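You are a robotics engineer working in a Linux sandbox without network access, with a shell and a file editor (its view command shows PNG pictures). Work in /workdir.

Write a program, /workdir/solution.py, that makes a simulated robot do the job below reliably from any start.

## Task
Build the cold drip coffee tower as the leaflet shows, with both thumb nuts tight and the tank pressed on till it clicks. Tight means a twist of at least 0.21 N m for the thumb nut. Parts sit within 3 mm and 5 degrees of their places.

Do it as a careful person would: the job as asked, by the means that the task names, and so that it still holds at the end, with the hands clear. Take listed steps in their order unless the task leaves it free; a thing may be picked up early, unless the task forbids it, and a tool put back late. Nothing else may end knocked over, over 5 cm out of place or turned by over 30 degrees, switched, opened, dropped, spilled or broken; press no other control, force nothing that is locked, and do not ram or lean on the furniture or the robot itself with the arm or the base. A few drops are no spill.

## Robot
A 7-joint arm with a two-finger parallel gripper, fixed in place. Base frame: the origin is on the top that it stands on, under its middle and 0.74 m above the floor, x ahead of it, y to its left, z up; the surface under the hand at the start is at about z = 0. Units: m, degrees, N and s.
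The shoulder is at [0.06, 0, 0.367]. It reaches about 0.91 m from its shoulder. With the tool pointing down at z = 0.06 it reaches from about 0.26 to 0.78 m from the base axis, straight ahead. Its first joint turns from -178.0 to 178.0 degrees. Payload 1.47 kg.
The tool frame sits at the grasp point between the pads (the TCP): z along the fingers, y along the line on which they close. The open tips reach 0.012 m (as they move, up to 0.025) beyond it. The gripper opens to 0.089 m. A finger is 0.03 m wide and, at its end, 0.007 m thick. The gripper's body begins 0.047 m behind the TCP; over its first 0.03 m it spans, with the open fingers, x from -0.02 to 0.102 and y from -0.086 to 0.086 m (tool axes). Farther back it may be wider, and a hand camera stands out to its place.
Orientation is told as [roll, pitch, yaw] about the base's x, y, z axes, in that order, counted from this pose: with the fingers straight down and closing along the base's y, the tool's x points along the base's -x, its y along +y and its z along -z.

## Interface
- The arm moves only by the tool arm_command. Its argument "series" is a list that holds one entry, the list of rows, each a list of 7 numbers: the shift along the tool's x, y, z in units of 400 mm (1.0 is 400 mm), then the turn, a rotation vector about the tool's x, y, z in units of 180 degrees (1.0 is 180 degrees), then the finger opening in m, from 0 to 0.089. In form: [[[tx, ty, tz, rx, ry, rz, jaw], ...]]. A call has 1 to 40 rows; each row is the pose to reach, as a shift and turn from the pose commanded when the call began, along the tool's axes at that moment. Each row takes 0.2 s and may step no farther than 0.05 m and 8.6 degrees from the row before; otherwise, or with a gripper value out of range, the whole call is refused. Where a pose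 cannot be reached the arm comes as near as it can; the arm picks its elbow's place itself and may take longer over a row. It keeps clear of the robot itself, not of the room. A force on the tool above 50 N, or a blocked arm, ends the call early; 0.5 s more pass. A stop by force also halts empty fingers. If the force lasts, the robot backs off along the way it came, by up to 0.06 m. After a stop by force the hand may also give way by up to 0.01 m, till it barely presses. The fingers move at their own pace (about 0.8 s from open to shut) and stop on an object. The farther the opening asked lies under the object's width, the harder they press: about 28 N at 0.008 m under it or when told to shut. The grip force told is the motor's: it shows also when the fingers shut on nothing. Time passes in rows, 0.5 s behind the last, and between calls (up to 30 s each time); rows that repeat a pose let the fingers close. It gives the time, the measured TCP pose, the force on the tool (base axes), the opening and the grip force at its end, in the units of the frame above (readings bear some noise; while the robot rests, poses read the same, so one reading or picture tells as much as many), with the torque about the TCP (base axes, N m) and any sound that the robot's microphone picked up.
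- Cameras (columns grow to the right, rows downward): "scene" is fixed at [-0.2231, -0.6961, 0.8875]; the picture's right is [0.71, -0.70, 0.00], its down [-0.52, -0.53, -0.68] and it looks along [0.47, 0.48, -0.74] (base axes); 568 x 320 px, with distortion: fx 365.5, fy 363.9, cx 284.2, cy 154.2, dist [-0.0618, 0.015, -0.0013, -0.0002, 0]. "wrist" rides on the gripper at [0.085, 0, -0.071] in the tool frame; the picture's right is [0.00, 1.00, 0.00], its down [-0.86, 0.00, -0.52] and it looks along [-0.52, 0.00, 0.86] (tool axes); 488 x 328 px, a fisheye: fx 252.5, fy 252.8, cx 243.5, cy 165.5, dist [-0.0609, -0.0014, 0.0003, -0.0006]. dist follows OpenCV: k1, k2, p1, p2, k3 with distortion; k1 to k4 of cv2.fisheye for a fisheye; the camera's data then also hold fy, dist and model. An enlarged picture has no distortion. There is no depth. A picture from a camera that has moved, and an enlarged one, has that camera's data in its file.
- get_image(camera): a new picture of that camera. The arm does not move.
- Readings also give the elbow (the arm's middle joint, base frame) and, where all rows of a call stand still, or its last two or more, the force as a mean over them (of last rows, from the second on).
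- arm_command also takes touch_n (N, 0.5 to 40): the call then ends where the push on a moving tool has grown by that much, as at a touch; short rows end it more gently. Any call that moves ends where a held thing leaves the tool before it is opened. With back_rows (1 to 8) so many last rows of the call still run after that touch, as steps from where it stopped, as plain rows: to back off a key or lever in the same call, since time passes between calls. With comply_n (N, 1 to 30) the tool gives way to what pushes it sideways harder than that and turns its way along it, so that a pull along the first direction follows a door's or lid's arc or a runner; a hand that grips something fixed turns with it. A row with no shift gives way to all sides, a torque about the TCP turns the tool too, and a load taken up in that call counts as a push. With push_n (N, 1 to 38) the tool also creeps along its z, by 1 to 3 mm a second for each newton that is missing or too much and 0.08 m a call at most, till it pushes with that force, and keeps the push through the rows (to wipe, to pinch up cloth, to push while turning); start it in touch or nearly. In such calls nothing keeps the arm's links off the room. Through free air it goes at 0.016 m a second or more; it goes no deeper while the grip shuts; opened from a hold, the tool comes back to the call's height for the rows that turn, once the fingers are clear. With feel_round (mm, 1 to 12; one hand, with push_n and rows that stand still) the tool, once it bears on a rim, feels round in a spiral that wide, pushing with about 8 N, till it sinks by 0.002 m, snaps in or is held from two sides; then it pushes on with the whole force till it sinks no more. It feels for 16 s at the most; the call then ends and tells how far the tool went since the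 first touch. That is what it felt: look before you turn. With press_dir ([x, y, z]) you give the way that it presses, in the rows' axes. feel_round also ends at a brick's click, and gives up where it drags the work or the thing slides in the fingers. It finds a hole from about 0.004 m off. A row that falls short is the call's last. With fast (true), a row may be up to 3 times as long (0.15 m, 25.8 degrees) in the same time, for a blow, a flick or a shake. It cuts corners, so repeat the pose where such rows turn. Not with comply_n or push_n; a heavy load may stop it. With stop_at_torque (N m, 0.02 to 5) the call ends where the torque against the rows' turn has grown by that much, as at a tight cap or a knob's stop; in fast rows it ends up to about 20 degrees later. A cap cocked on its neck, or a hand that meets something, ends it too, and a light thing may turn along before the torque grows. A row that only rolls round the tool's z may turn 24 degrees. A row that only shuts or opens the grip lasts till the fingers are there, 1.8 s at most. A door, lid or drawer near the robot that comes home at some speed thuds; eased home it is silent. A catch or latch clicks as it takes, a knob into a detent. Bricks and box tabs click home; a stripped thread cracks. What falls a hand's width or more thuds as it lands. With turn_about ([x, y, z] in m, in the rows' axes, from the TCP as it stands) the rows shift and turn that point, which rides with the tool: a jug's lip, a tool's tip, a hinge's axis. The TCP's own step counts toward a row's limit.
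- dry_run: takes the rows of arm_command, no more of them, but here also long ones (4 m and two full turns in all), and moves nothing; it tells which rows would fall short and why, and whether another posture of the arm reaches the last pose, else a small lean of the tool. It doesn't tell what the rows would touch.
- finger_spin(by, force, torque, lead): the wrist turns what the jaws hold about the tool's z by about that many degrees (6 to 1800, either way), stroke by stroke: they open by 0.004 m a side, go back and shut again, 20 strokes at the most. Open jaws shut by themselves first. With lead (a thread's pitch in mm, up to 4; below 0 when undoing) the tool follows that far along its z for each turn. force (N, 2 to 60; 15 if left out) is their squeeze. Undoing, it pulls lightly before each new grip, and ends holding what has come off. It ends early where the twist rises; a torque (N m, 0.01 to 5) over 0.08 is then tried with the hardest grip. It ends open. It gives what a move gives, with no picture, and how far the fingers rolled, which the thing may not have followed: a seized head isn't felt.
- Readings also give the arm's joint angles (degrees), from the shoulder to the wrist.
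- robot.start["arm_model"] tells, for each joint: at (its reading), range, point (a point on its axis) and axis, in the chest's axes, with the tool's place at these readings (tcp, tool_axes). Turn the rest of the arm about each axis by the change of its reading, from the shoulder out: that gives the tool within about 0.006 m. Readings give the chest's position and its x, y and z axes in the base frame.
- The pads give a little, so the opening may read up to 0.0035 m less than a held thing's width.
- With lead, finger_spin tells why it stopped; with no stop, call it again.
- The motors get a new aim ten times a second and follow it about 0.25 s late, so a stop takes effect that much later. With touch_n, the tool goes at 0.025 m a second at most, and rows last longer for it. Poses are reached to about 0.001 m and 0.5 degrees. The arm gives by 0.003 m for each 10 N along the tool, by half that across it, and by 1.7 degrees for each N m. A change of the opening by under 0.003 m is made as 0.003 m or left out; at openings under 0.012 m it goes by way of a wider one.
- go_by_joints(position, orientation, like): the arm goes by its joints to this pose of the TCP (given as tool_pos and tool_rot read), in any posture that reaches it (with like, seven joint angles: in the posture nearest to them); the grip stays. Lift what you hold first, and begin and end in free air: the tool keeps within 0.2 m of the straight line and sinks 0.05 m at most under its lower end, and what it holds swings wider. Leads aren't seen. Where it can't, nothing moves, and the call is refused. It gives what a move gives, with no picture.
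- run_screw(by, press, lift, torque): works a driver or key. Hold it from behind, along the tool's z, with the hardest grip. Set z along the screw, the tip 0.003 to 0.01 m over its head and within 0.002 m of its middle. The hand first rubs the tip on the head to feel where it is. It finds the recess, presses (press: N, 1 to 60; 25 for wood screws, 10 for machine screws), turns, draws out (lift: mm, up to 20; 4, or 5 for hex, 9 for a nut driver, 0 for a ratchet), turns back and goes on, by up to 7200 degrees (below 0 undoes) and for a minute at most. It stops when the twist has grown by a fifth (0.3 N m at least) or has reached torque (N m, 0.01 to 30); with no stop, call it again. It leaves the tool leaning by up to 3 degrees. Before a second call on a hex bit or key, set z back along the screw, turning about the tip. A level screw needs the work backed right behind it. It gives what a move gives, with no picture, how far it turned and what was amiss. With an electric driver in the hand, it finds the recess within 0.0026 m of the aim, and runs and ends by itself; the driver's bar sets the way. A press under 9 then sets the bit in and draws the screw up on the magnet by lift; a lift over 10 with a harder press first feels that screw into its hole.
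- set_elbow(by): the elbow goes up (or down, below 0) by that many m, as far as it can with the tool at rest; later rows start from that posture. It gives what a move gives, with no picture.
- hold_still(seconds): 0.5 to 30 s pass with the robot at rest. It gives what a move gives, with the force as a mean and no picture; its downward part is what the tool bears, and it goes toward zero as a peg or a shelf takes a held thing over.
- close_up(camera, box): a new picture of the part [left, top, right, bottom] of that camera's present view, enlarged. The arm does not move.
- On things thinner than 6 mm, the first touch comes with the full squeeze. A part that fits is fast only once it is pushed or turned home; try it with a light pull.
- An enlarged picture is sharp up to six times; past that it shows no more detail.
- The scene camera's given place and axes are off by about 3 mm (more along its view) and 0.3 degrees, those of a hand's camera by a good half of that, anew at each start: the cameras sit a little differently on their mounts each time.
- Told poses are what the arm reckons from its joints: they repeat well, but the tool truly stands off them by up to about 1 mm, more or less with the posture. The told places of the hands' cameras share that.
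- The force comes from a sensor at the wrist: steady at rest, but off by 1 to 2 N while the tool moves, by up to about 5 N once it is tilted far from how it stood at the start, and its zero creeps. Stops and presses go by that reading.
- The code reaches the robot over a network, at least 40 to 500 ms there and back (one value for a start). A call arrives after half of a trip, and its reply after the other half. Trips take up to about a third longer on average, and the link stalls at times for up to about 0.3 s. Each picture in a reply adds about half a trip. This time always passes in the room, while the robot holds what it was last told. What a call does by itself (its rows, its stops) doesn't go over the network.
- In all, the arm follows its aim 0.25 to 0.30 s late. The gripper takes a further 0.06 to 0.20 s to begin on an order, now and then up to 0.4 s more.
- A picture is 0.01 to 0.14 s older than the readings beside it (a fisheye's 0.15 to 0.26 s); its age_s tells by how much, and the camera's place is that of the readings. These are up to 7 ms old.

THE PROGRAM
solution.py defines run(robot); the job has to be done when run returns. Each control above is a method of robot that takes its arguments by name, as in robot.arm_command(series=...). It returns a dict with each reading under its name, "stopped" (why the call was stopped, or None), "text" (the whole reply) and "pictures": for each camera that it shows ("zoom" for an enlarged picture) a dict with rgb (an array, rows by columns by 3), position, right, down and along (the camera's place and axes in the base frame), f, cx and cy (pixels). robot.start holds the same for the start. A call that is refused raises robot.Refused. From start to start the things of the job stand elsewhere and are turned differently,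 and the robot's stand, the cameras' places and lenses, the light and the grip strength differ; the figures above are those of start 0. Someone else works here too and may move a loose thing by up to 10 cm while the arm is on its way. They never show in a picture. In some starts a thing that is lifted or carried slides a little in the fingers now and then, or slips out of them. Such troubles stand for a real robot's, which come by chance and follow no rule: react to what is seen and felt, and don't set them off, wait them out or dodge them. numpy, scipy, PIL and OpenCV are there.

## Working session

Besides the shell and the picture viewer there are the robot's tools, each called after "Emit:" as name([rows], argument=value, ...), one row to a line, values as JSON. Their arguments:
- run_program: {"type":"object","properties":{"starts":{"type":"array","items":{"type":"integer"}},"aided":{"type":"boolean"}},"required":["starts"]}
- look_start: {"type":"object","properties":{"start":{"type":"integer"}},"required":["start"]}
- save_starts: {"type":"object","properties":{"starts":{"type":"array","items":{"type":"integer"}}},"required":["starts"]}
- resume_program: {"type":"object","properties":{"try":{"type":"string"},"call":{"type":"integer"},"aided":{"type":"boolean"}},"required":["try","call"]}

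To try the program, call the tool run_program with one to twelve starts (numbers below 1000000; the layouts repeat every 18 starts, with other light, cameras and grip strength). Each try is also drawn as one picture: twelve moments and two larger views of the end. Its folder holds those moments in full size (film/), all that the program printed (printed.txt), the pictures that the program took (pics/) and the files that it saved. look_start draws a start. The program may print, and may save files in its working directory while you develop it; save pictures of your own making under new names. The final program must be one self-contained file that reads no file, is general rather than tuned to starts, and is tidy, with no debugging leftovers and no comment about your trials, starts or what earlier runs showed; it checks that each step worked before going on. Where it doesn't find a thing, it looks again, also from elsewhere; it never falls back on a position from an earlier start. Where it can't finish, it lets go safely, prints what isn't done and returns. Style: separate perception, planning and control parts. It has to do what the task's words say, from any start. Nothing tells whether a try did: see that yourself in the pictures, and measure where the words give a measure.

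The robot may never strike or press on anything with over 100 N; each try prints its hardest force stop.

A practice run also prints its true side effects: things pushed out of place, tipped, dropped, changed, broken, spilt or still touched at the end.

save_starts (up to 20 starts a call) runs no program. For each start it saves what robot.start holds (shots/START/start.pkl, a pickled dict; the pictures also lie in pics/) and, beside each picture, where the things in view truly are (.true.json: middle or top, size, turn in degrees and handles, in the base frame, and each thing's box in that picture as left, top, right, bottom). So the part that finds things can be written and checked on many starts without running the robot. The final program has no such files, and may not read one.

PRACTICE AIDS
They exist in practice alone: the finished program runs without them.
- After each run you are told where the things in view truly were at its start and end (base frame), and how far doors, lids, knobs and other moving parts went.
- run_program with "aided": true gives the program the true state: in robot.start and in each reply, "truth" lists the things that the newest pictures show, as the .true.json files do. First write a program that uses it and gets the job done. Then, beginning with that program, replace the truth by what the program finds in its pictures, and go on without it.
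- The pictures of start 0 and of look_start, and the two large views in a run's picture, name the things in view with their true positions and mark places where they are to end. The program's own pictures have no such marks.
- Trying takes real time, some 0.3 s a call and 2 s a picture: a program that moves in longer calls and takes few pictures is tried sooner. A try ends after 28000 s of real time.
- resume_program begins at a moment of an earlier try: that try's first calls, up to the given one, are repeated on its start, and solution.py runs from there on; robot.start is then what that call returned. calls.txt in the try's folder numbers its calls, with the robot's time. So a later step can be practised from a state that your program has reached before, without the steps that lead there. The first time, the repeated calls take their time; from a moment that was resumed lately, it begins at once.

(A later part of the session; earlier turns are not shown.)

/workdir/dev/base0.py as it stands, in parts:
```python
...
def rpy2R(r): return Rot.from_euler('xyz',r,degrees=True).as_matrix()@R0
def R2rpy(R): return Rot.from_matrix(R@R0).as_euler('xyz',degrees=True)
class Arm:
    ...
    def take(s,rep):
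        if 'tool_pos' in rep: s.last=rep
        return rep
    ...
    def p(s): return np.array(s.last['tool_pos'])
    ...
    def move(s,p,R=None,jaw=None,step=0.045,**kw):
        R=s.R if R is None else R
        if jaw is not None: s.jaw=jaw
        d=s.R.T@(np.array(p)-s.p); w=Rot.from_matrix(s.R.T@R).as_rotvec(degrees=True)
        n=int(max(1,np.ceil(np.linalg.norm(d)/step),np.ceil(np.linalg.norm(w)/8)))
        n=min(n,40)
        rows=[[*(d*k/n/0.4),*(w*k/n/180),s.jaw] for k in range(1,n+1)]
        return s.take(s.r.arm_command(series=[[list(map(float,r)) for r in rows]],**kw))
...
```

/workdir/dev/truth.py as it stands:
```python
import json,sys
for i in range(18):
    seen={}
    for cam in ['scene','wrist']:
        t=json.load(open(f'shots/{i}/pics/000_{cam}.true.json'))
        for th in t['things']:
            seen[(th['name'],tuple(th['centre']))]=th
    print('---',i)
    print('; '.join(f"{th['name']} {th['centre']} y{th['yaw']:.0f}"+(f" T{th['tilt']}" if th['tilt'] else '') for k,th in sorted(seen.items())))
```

Emit:
run_program(starts=[6], aided=true)

```text
start 6: the program ran to its end; ended at 58 s after 41 calls; force stops 0; side effects: none; picture: runs/005_start6/film.png
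truly, at the start (base frame, m): drip tower base middle [0.258, -0.278, 0.122], turned -89.0 degrees; long sleeve middle [0.426, 0.107, 0.063], turned -89.0 degrees; short sleeve middle [0.375, 0.057, 0.048], turned -152.0 degrees; rod collar middle [0.3, 0.132, 0.004], turned 32.0 degrees; long sleeve middle [0.428, 0.037, 0.063], turned -89.0 degrees; short sleeve middle [0.518, -0.004, 0.038], turned 14.0 degrees; rod collar middle [0.392, -0.239, 0.004], turned 71.0 degrees; wide hole shelf middle [0.194, -0.009, 0.025], turned -96.0 degrees; small hole shelf middle [0.282, -0.019, 0.025], turned -96.0 degrees; small carafe middle [0.316, -0.488, 0.037], turned -36.0 degrees; grounds cup middle [0.194, -0.46, 0.033], turned 148.0 degrees; stem filter middle [0.396, -0.632, 0.038], turned 37.0 degrees; drip valve middle [0.116, -0.379, 0.02], turned -175.0 degrees; tank lid middle [0.206, -0.648, 0.015], turned 119.0 degrees; thumb nut middle [0.37, -0.176, 0.008], turned -169.0 degrees; thumb nut middle [0.361, 0.177, 0.008], turned 112.0 degrees
truly, at the end (base frame, m): drip tower base middle [0.258, -0.278, 0.122], turned -89.0 degrees; long sleeve middle [0.426, 0.107, 0.063], turned -89.0 degrees; short sleeve middle [0.375, 0.057, 0.048], turned -152.0 degrees; rod collar middle [0.3, 0.132, 0.004], turned 32.0 degrees; long sleeve middle [0.428, 0.037, 0.063], turned -89.0 degrees; short sleeve middle [0.518, -0.004, 0.038], turned 14.0 degrees; rod collar middle [0.392, -0.239, 0.004], turned 71.0 degrees; wide hole shelf middle [0.194, -0.009, 0.025], turned -96.0 degrees; small hole shelf middle [0.282, -0.019, 0.025], turned -96.0 degrees; small carafe middle [0.316, -0.488, 0.037], turned -36.0 degrees; grounds cup middle [0.194, -0.46, 0.033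], turned 148.0 degrees; stem filter middle [0.396, -0.632, 0.038], turned 37.0 degrees; drip valve middle [0.116, -0.379, 0.02], turned -175.0 degrees; tank lid middle [0.206, -0.648, 0.015], turned 119.0 degrees; thumb nut middle [0.37, -0.176, 0.008], turned -169.0 degrees; thumb nut middle [0.361, 0.177, 0.008], turned 112.0 degrees
est position: [0.0001, 0.0002, 0.367]
chest axes: [[1.0, 0.0, 0.0], [0.0, 1.0, 0.0], [0.0, 0.0, 1.0]] dict_keys([]) dict_keys(['stopped', 'text', 'time_s', 'tool_pos', 'tool_rot', 'contact_force', 'moment', 'opening', 'grip_force', 'joint angles', 'elbow', "joints allow a turn about the tool's z of", 'chest position', 'chest axes', 'truth', 'pictures']) 0.5627405643463135
[ 0.282 -0.019  0.025] [ 0.2627 -0.019   0.2227] [0.2612, -0.0195, 0.2221] [-0.4, 15.6, -0.2] [57.5, -62.0, -59.5, 159.5, -43.0, 86.1, -142.4] None
2.98 times; it has an f, cx and cy of its own 0.7161352634429932
[ 0.194 -0.009  0.025] [ 0.2266 -0.009   0.2209] [0.2259, -0.0087, 0.2205] [-0.2, 30.2, -0.1] [63.1, -53.1, -64.0, 156.3, -33.3, 90.1, -144.3] None
2.98 times; it has an f, cx and cy of its own 0.5234522819519043
[ 0.37  -0.176  0.008] [ 0.3415 -0.176   0.1255] [0.3425, -0.1747, 0.126] [-0.1, -0.1, 0.1] [53.1, -79.8, -90.1, 149.8, -85.1, 81.1, -157.5] None
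7.21 times; it has an f, cx and cy of its own 0.4836740493774414
[ 0.316 -0.488  0.037] [ 0.316  -0.4595  0.1545] [0.3155, -0.4591, 0.154] [-0.2, 0.1, -89.7] [55.8, -69.7, -98.1, 109.4, -73.0, 76.3, -108.7] None
3.67 times; it has an f, cx and cy of its own 0.5539419651031494
[ 0.194 -0.46   0.033] [ 0.194  -0.4315  0.1505] [0.1939, -0.4312, 0.1506] [-0.2, -0.1, -90.3] [31.5, -72.9, -92.4, 125.9, -77.5, 78.3, -114.0] None
4.08 times; it has an f, cx and cy of its own 0.5001490116119385
[ 0.396 -0.632  0.038] [ 0.396  -0.6035  0.1555] [0.3969, -0.6038, 0.1567] [0.0, 0.1, -89.8] [90.4, -76.6, -109.1, 55.1, -67.9, 82.7, -128.4] None
4.09 times; it has an f, cx and cy of its own 0.4943809509277344
[ 0.116 -0.379  0.02 ] [ 0.116  -0.3505  0.1375] [0.1162, -0.3494, 0.1371] [0.0, 0.2, -90.1] [7.8, -51.4, -93.3, 146.7, -68.4, 57.0, -123.2] None
5.96 times; it has an f, cx and cy of its own 0.5969419479370117
[ 0.206 -0.648  0.015] [ 0.206  -0.6195  0.1325] [0.2066, -0.6183, 0.1321] [-0.1, 0.2, -90.0] [63.6, -67.2, -116.6, 79.7, -61.0, 70.6, -137.3] None
4.57 times; it has an f, cx and cy of its own 0.5907413959503174
[ 0.258 -0.348  0.23 ] [ 0.2295 -0.348   0.3475] [0.2281, -0.3634, 0.3602] [-0.2, 0.0, -5.2] [75.1, -112.9, -27.6, 117.0, -87.5, 154.7, -175.3] None
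7.21 times; it has an f, cx and cy of its own 0.4660353660583496
[ 0.258 -0.278  0.02 ] [ 0.2273 -0.278   0.3658] [0.2279, -0.2785, 0.3658] [0.1, 19.8, 0.1] [74.7, -99.5, -41.9, 117.2, -61.8, 155.5, -155.3] None
3.76 times; it has an f, cx and cy of its own 0.5003635883331299
```

```bash
cd /workdir; head -20 runs/005_start6/printed.txt; cat > dev/mont.py <<'E'
import cv2,numpy as np,sys,glob
def mont(files,out,cols=4,size=None):
    ims=[cv2.imread(f) if isinstance(f,str) else f for f in files]
    h=max(i.shape[0] for i in ims); w=max(i.shape[1] for i in ims)
    ims=[cv2.copyMakeBorder(i,0,h-i.shape[0],0,w-i.shape[1],cv2.BORDER_CONSTANT) for i in ims]
    for f,i in zip(files,ims):
        if isinstance(f,str): cv2.putText(i,f.split('/')[-1][:-4],(3,14),0,0.45,(0,255,255),1)
    while len(ims)%cols: ims.append(np.zeros_like(ims[0]))
    M=np.vstack([np.hstack(ims[k:k+cols]) for k in range(0,len(ims),cols)])
    if size: M=cv2.resize(M,None,fx=size,fy=size,interpolation=cv2.INTER_AREA)
    cv2.imwrite(out,M)
if __name__=='__main__':
    mont(sys.argv[3:],'dev/v.png',int(sys.argv[1]),float(sys.argv[2]))
E
python3 dev/mont.py 4 0.9 runs/005_start6/pics/*zoom.png
```

```text
time_s: 1.1
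tool_pos: [0.4538, 0.0915, 0.3598]
tool_rot: [0.0, -0.1, 0.0]
contact_force: [0.2, -0.3, -0.4]
moment: [0.05, 0.04, -0.01]
opening: 0.0888
grip_force: 0.1
joint angles: [85.6, -32.7, -60.2, 124.4, -29.0, 75.1, -142.2]
elbow: [0.095, -0.1389, 0.6281]
joints allow a turn about the tool's z of: [340.0, -60.0]
chest position: [0.0001, 0.0002, 0.367]
chest axes: [[1.0, 0.0, 0.0], [0.0, 1.0, 0.0], [0.0, 0.0, 1.0]] dict_keys([]) dict_keys(['stopped', 'text', 'time_s', 'tool_pos', 'tool_rot', 'contact_force', 'moment', 'opening', 'grip_force', 'joint angles', 'elbow', "joints allow a turn about the tool's z of", 'chest position', 'chest axes', 'truth', 'pictures']) 0.5627405643463135
[ 0.282 -0.019  0.025] [ 0.2627 -0.019   0.2227] [0.2612, -0.0195, 0.2221] [-0.4, 15.6, -0.2] [57.5, -62.0, -59.5, 159.5, -43.0, 86.1, -142.4] None
2.98 times; it has an f, cx and cy of its own 0.7161352634429932
[ 0.194 -0.009  0.025] [ 0.2266 -0.009   0.2209] [0.2259, -0.0087, 0.2205] [-0.2, 30.2, -0.1] [63.1, -53.1, -64.0, 156.3, -33.3, 90.1, -144.3] None
2.98 times; it has an f, cx and cy of its own 0.5234522819519043
[ 0.37  -0.176  0.008] [ 0.3415 -0.176   0.1255] [0.3425, -0.1747, 0.126] [-0.1, -0.1, 0.1] [53.1, -79.8, -90.1, 149.8, -85.1, 81.1, -157.5] None
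7.21 times; it has an f, cx and cy of its own 0.4836740493774414
[ 0.316 -0.488  0.037] [ 0.316  -0.4595  0.1545] [0.3155, -0.4591, 0.154] [-0.2, 0.1, -89.7] [55.8, -69.7, -98.1, 109.4, -73.0, 76.3, -108.7] None
3.67 times; it has an f, cx and cy of its own 0.5539419651031494
```

View /workdir/dev/v.png

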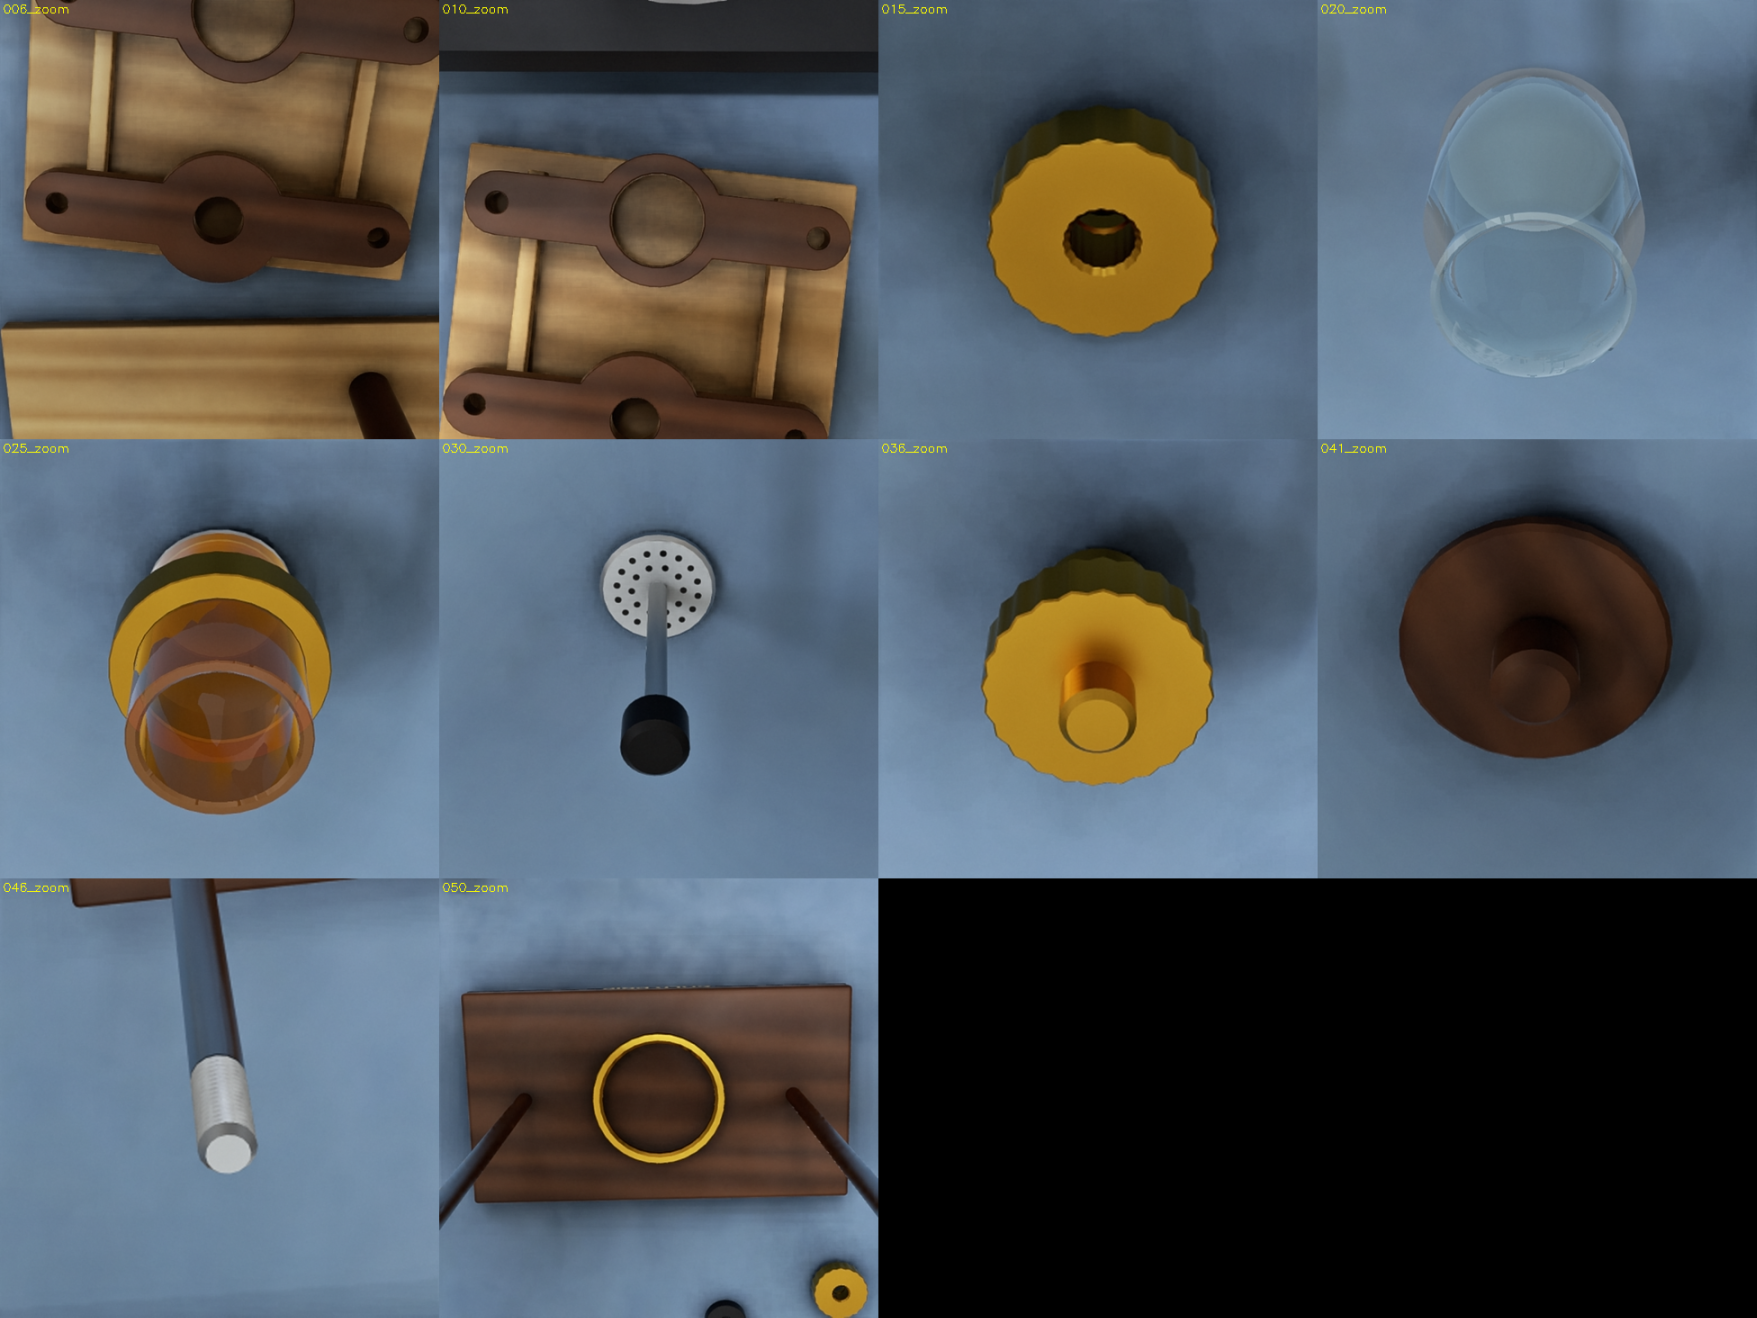

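```bash
cd /workdir
cat > dev/kin0.py <<'E'
class Kin:
    def __init__(s,start):
        m=start['arm_model']; C=np.array(start['chest axes']).T; c=np.array(start['chest position'])
        s.q0=np.radians(m['at']); s.lim=np.radians(m['range'])
        s.ax=np.array(m['axis'])@C.T; s.ax/=np.linalg.norm(s.ax,axis=1)[:,None]; s.pt=np.array(m['point'])@C.T+c
        s.p0=C@np.array(m['tcp'])+c; s.R0=Rot.from_matrix(C@np.array(m['tool_axes']).T).as_matrix()
    def fk(s,q):
        R=np.eye(3); t=np.zeros(3); ax=[]; pt=[]
        Rs=Rot.from_rotvec(s.ax*(q-s.q0)[:,None]).as_matrix()
        for i in range(7):
            ax.append(R@s.ax[i]); pt.append(R@s.pt[i]+t)
            t=t+R@(s.pt[i]-Rs[i]@s.pt[i]); R=R@Rs[i]
        return R@s.p0+t,R@s.R0,np.array(ax),np.array(pt)
    def ik(s,p,R,q,ref=None,it=100):
        q=np.array(q,float); ref=q.copy() if ref is None else ref
        for k in range(it):
            P,Q,ax,pt=s.fk(q)
            e=np.r_[p-P,0.3*Rot.from_matrix(R@Q.T).as_rotvec()]
            J=np.vstack([np.cross(ax,P-pt).T,0.3*ax.T])
            Ji=J.T@np.linalg.inv(J@J.T+1e-4*np.eye(6))
            dq=Ji@e
            if k<it-20: dq+=0.2*(np.eye(7)-Ji@J)@(np.array([0,0,1,0,1,0,0])*(ref-q))
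            dq*=min(1,0.4/max(1e-9,abs(dq).max()))
            q=np.clip(q+dq,s.lim[:,0]+0.03,s.lim[:,1]-0.03)
        return q,np.linalg.norm(e)
    def nominal(s,p,R):
        w=p-0.25*R[:,2]; az=np.arctan2(w[1],w[0]-0.06); yaw=np.arctan2(-R[1,1]*0-R[0,1],R[1,1])
        j7=(np.pi+az-yaw+np.pi)%(2*np.pi)-np.pi
        return s.ik(p,R,[az,0.1,0,1.7,0,1.3,j7])
def goj(a,kin,p,R):
    q,e=kin.nominal(np.array(p,float),R)
    r=a.take(a.r.go_by_joints(position=[float(x) for x in p],orientation=[float(x) for x in R2rpy(R)],like=[float(x) for x in np.degrees(q)]))
    print('goj',np.round(p,3),np.round(np.degrees(q)),round(e,4),r['joint angles'],r['tool_pos'],r['tool_rot'],r['time_s'],r['stopped'])
    return r
E
cat dev/base0.py dev/kin0.py > solution.py; cat >> solution.py <<'E'
def run(robot):
    a=Arm(robot); kin=Kin(robot.start)
    q=np.zeros(7); print(kin.fk(q))
    cam=robot.start['pictures']['scene']
    C=cam['position']; al=cam['along']; rt=cam['right']; dn=cam['down']
    a.move([a.p[0],a.p[1],0.4])
    # tool z along picture's right... gripper seen square-on
    P=C+al*0.72
    print(P)
    def shot(R,jaws):
        try: goj(a,kin,P+R[:,2]*0.09,R)
        except robot.Refused as e: print('ref',e); return
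        for j in jaws:
            a.move(a.p,None,jaw=j); r=a.take(robot.hold_still(seconds=0.8))
            z=robot.close_up(camera='scene',box=[cam['cx']-90,cam['cy']-80,cam['cx']+90,cam['cy']+80])
            out.append((r['tool_pos'],r['tool_rot'],r['opening'],z['pictures']['zoom']))
    out=[]
    zt=dn
    shot(np.column_stack([al,np.cross(zt,al),zt]),[0.089,0.056,0.021])
    shot(np.column_stack([np.cross(al,zt),al,zt]),[0.089,0.021])
    shot(np.column_stack([-al,np.cross(zt,-al),zt]),[0.04])
    shot(np.column_stack([np.cross(-al,zt),-al,zt]),[0.0])
    pickle.dump(out,open('grip.pkl','wb'))
E
python3 -c "
import pickle,numpy as np
for i in (0,15,17,6):
    c=pickle.load(open(f'shots/{i}/start.pkl','rb'))['pictures']['scene']; print(i,c['position']+c['along']*0.72, c['down'])
"
```

```text
0 [ 0.117388 -0.34834   0.356932] [-0.5155 -0.5265 -0.676 ]
15 [ 0.178196 -0.3244    0.267836] [-0.4975 -0.6055 -0.6212]
17 [-0.048136 -0.205856  0.3122  ] [-0.7812 -0.1335 -0.6099]
6 [ 0.472352 -0.494912  0.147996] [-0.7329 -0.2691 -0.6249]
```

Emit:
run_program(starts=[0])

```text
start 0: the program ran to its end; ended at 40 s after 26 calls; force stops 0; side effects: none; picture: runs/006_start0/film.png
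truly, at the start (base frame, m): drip tower base middle [0.288, -0.136, 0.122], turned 6.0 degrees; long sleeve middle [0.433, 0.217, 0.063], turned -90.0 degrees; short sleeve middle [0.226, 0.234, 0.038], turned 131.0 degrees; rod collar middle [0.31, 0.28, 0.004], turned 12.0 degrees; long sleeve middle [0.433, 0.147, 0.063], turned -90.0 degrees; short sleeve middle [0.326, 0.072, 0.038], turned -84.0 degrees; rod collar middle [0.39, 0.209, 0.014], turned 26.0 degrees; wide hole shelf middle [0.174, 0.05, 0.025], turned -96.0 degrees; small hole shelf middle [0.261, 0.041, 0.025], turned -96.0 degrees; small carafe middle [0.261, -0.36, 0.037], turned 158.0 degrees; grounds cup middle [0.306, -0.65, 0.033], turned -175.0 degrees; stem filter middle [0.263, -0.515, 0.038], turned 104.0 degrees; drip valve middle [0.155, -0.29, 0.02], turned -180.0 degrees; tank lid middle [0.106, -0.38, 0.015], turned 102.0 degrees; thumb nut middle [0.523, 0.137, 0.008], turned -123.0 degrees; thumb nut middle [0.344, -0.026, 0.009], turned -122.0 degrees
truly, at the end (base frame, m): drip tower base middle [0.288, -0.136, 0.122], turned 6.0 degrees; long sleeve middle [0.433, 0.217, 0.063], turned -90.0 degrees; short sleeve middle [0.226, 0.234, 0.038], turned 131.0 degrees; rod collar middle [0.31, 0.28, 0.004], turned 12.0 degrees; long sleeve middle [0.433, 0.147, 0.063], turned -90.0 degrees; short sleeve middle [0.326, 0.072, 0.038], turned -84.0 degrees; rod collar middle [0.39, 0.209, 0.014], turned 26.0 degrees; wide hole shelf middle [0.174, 0.05, 0.025], turned -96.0 degrees; small hole shelf middle [0.261, 0.041, 0.025], turned -96.0 degrees; small carafe middle [0.261, -0.36, 0.037], turned 158.0 degrees; grounds cup middle [0.306, -0.65, 0.033], turned -175.0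 degrees; stem filter middle [0.263, -0.515, 0.038], turned 104.0 degrees; drip valve middle [0.155, -0.29, 0.02], turned -180.0 degrees; tank lid middle [0.106, -0.38, 0.015], turned 102.0 degrees; thumb nut middle [0.344, -0.026, 0.009], turned -122.0 degrees; water tank middle [0.359, -0.491, 0.028], turned -19.0 degrees
(array([-4.08968111e-02, -1.48909518e-04,  1.24932684e+00]), array([[-9.99999882e-01,  4.81368499e-04,  6.28606864e-05],
       [-4.81370858e-04, -9.99999883e-01, -3.75219467e-05],
       [ 6.28426172e-05, -3.75522016e-05,  9.99999997e-01]]), array([[ 0.00000000e+00,  0.00000000e+00,  1.00000000e+00],
       [-4.95800453e-04,  9.99999877e-01,  0.00000000e+00],
       [ 5.69793803e-05, -3.45108720e-05,  9.99999998e-01],
       [-4.95941069e-04,  9.99999877e-01,  2.74322232e-05],
       [-9.00285511e-06, -6.83510178e-05,  9.99999998e-01],
       [-3.96347385e-04,  9.99999921e-01,  1.40272390e-05],
       [ 6.28157137e-05, -3.76119604e-05,  9.99999997e-01]]), array([[ 6.00000000e-02, -7.60000000e-05,  3.67000000e-01],
       [ 6.00000000e-02, -7.60000000e-05,  3.67000000e-01],
       [ 5.99809035e-02, -4.96902512e-05,  6.60026791e-01],
       [ 1.12502699e-01, -3.24419471e-05,  6.59994226e-01],
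       [ 3.49947418e-02, -1.34360243e-04,  1.00252204e+00],
       [ 3.49947418e-02, -1.34360243e-04,  1.00252204e+00],
       [-4.09362016e-02, -1.28336646e-04,  1.09952685e+00]]))
[ 0.117388 -0.34834   0.356932]
goj [ 0.071 -0.396  0.296] [-117.  -32.   42.  158.  -45.   27.  -83.] 0.0 [-114.1, -30.1, 39.2, 157.4, -48.3, 29.0, -80.9] [0.0707, -0.3954, 0.2961] [-0.3, -47.4, -134.1] 5.8 None
goj [ 0.071 -0.396  0.296] [-128.  -40.   54.  160.  -26.   22.  173.] 0.0 [-128.2, -40.1, 54.9, 159.9, -24.4, 21.2, 172.3] [0.071, -0.3956, 0.2966] [-47.6, -0.1, -44.3] 21.3 None
goj [ 0.071 -0.396  0.296] [-117.  -32.   42.  158.  -45.   27.   97.] 0.0 [-115.8, -31.0, 41.0, 157.6, -46.2, 28.1, 97.8] [0.0712, -0.3955, 0.2966] [0.1, 47.4, 45.7] 30.9 None
goj [ 0.071 -0.396  0.296] [-117.  -32.   42.  158.  -45.   27.    7.] 0.0 [-114.6, -30.4, 39.7, 157.5, -47.7, 28.7, 8.8] [0.0713, -0.3958, 0.2962] [47.4, 0.0, 135.7] 36.8 None
```

```bash
cd /workdir; ls runs/006_start0; cat > dev/gripview.py <<'E'
import pickle,numpy as np,cv2,sys
sys.path.insert(0,'dev')
from base0 import *
from mont import mont
out=pickle.load(open('runs/006_start0/grip.pkl','rb'))
ims=[]
for p,r,o,z in out:
    R=rpy2R(r); p=np.array(p); al=z['along']
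    # lateral axis
    k=1 if abs(R[:,0]@al)>0.7 else 0
    S=2000; U,V=np.meshgrid(np.arange(-0.13,0.13,1/S),np.arange(-0.24,0.04,1/S))
    X=p+U[...,None]*R[:,k]+V[...,None]*R[:,2]-z['position']
    d=X@al; u=z['cx']+z['f']*(X@z['right'])/d; v=z['cy']+z['f']*(X@z['down'])/d
    im=cv2.remap(z['rgb'][...,::-1].copy(),u.astype('f4'),v.astype('f4'),cv2.INTER_CUBIC)
    im=(255*(im/255.)**0.7).astype('u1')
    for t in np.arange(-0.12,0.121,0.02):
        x=int((t+0.13)*S); im[::4,x]=(0,0,255) if abs(t)>1e-6 else (0,255,0); cv2.putText(im,'%d'%round(t*1000),(x-12,555),0,0.38,(0,255,255),1)
    for t in np.arange(-0.22,0.03,0.02):
        y=int((t+0.24)*S); im[y,::4]=(0,0,255) if abs(t)>1e-6 else (0,255,0); cv2.putText(im,'%d'%round(t*1000),(0,y),0,0.38,(0,255,255),1)
    cv2.putText(im,'xy'[k]+' open %.3f'%o,(200,15),0,0.5,(255,0,0),2)
    ims.append(im)
mont([ims[i] for i in (0,1,2,3,5,6)],'dev/v.png',3)
E
python3 dev/gripview.py
```

```text
calls.txt
film
film.png
grip.pkl
pics
printed.txt
solution.py
```

View /workdir/dev/v.png

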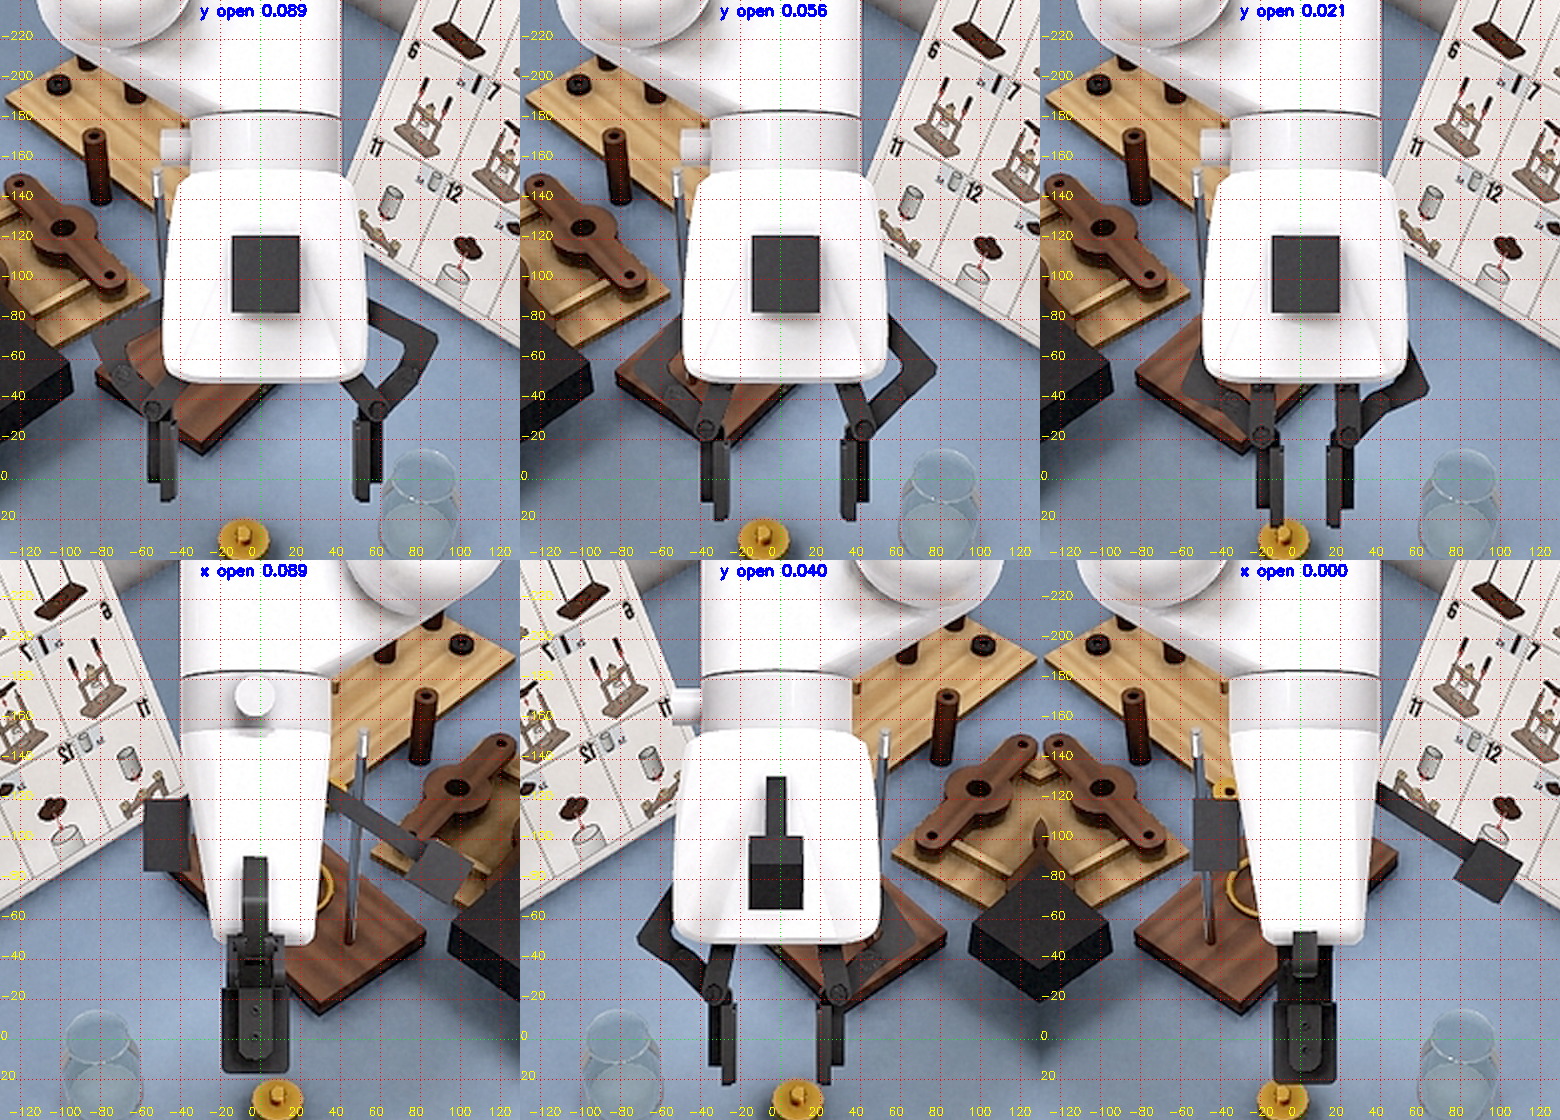

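```bash
cd /workdir
cat > dev/cam0.py <<'E'
import numpy as np, cv2, pickle
def project(c,X):
    X=np.asarray(X,float)-c['position']; x=X@c['right']; y=X@c['down']; z=X@c['along']
    d=c.get('dist'); m=c.get('model')
    if m=='fisheye':
        r=np.hypot(x,y)+1e-12; t=np.arctan2(r,z); t2=t*t; s=t*(1+t2*(d[0]+t2*(d[1]+t2*(d[2]+t2*d[3]))))/r; a=x*s; b=y*s
    else:
        z=np.maximum(z,1e-6); a=x/z; b=y/z
        if d is not None:
            r2=np.minimum(a*a+b*b,4); k=1+r2*(d[0]+r2*(d[1]+r2*d[4])); a,b=a*k+2*d[2]*a*b+d[3]*(r2+2*a*a), b*k+d[2]*(r2+2*b*b)+2*d[3]*a*b
    return np.stack([c['cx']+c['f']*a,c['cy']+c.get('fy',c['f'])*b],-1)
def plane_view(c,o,eu,ev,ur,vr,S,grid=None):
    U,V=np.meshgrid(np.arange(ur[0],ur[1],1/S),np.arange(vr[0],vr[1],1/S))
    uv=project(c,np.array(o)+U[...,None]*np.array(eu)+V[...,None]*np.array(ev)).astype('f4')
    im=cv2.remap(c['rgb'][...,::-1].copy(),uv[...,0],uv[...,1],cv2.INTER_CUBIC)
    if grid:
        for t in np.arange(np.ceil(ur[0]/grid)*grid,ur[1]-1/S,grid):
            x=int(round((t-ur[0])*S)); im[::4,x]=(0,0,255) if abs(t)>1e-6 else (0,255,0); cv2.putText(im,'%d'%round(t*1000),(x-12,im.shape[0]-4),0,0.35,(0,255,255),1)
        for t in np.arange(np.ceil(vr[0]/grid)*grid,vr[1]-1/S,grid):
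            y=int(round((t-vr[0])*S)); im[y,::4]=(0,0,255) if abs(t)>1e-6 else (0,255,0); cv2.putText(im,'%d'%round(t*1000),(0,y),0,0.35,(0,255,255),1)
    return im
def start(i): return pickle.load(open(f'/workdir/shots/{i}/start.pkl','rb'))
def loadpic(path):
    import json
    c=json.load(open(path+'.json'))
    for k in ('position','right','down','along'): c[k]=np.array(c[k])
    c['rgb']=cv2.imread(path+'.png')[...,::-1].copy(); return c
E
python3 - <<'E'
import sys; sys.path.insert(0,'dev')
from cam0 import *; from mont import mont
ims=[]
for i in (0,1,2,9,10,12,15,17):
    im=plane_view(start(i)['pictures']['scene'],[0,0,0.1],[0,1,0],[1,0,0],(-0.22,0.22),(-0.25,0.25),900,0.05)
    im=(255*(im/255.)**0.6).astype('u1'); cv2.putText(im,str(i),(50,20),0,0.7,(255,0,0),2); ims.append(im)
mont(ims,'dev/v.png',4)
E
```

```text
(no output)
```

View /workdir/dev/v.png

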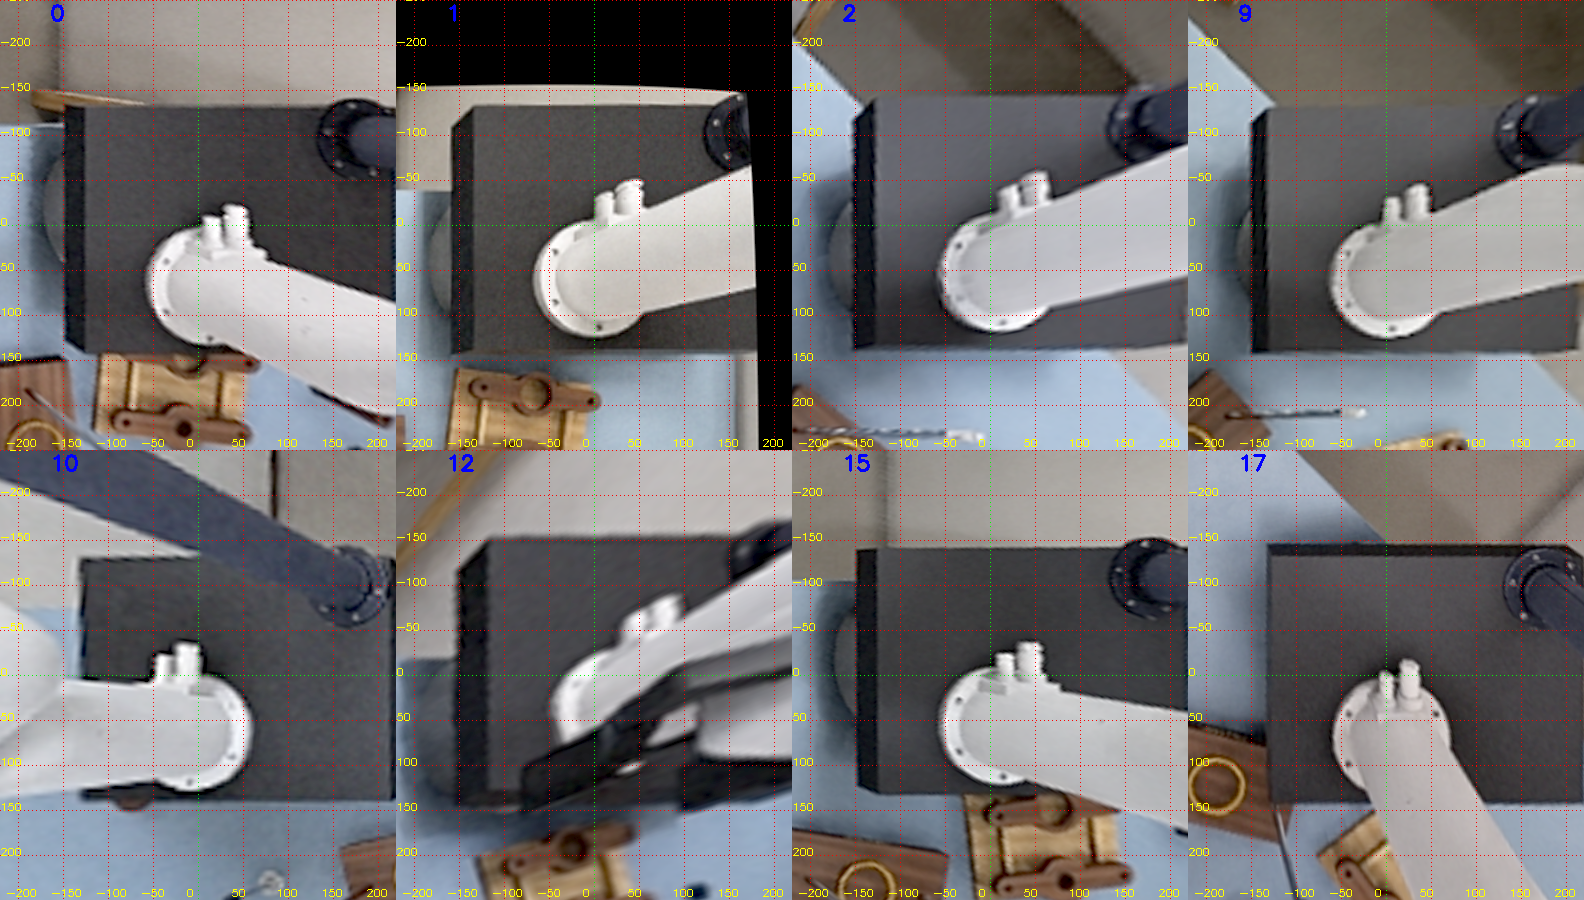

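```bash
cd /workdir
cat dev/base0.py dev/kin0.py > solution.py; cat >> solution.py <<'E'
def run(robot):
    a=Arm(robot); kin=Kin(robot.start)
    a.move([a.p[0],a.p[1],0.45])
    out=[]; truth={}
    first=True
    for r,z,azs in ((0.25,0.60,range(-125,101,25)),(0.42,0.52,range(88,-130,-25))):
        for az in azs:
            C=np.array([0.06+r*np.cos(np.radians(az)),r*np.sin(np.radians(az)),z])
            R=rpy2R([0,25,az+90]); p=C-R@np.array([0.085,0,-0.071])
            if first: goj(a,kin,p,R); first=False
            else: a.move(p,R)
            rep=robot.get_image(camera='wrist')
            print(az,np.round(p,4),rep.get('tool_pos'),rep.get('joint angles'))
            out.append(rep['pictures']['wrist'])
            for t in rep.get('truth',[]): truth[(t['name'],tuple(t['centre']))]=t
    out.append(robot.get_image(camera='scene')['pictures']['scene'])
    pickle.dump((out,list(truth.values())),open('survey.pkl','wb'))
    # pose accuracy
    p=np.array([0.3,-0.15,0.42]); R=rpy2R([0,0,150]); goj(a,kin,p,R)
    cmd=p.copy(); rng=np.random.default_rng(0)
    for s in (0,0,0.04,0.04,0.002,0.002,0.0005,0.0005,0.0005,0.0002,0.0002):
        d=rng.normal(size=3); d*=s/np.linalg.norm(d); cmd=cmd+d
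        r=robot.arm_command(series=[[[*map(float,R.T@d/0.4),0,0,0,0.089]]])
        print(s,np.round(d*1000,1),np.round((r['tool_pos']-cmd)*1000,1),r['tool_rot'],r['contact_force'],r['moment'])
E
```

```text
(no output)
```

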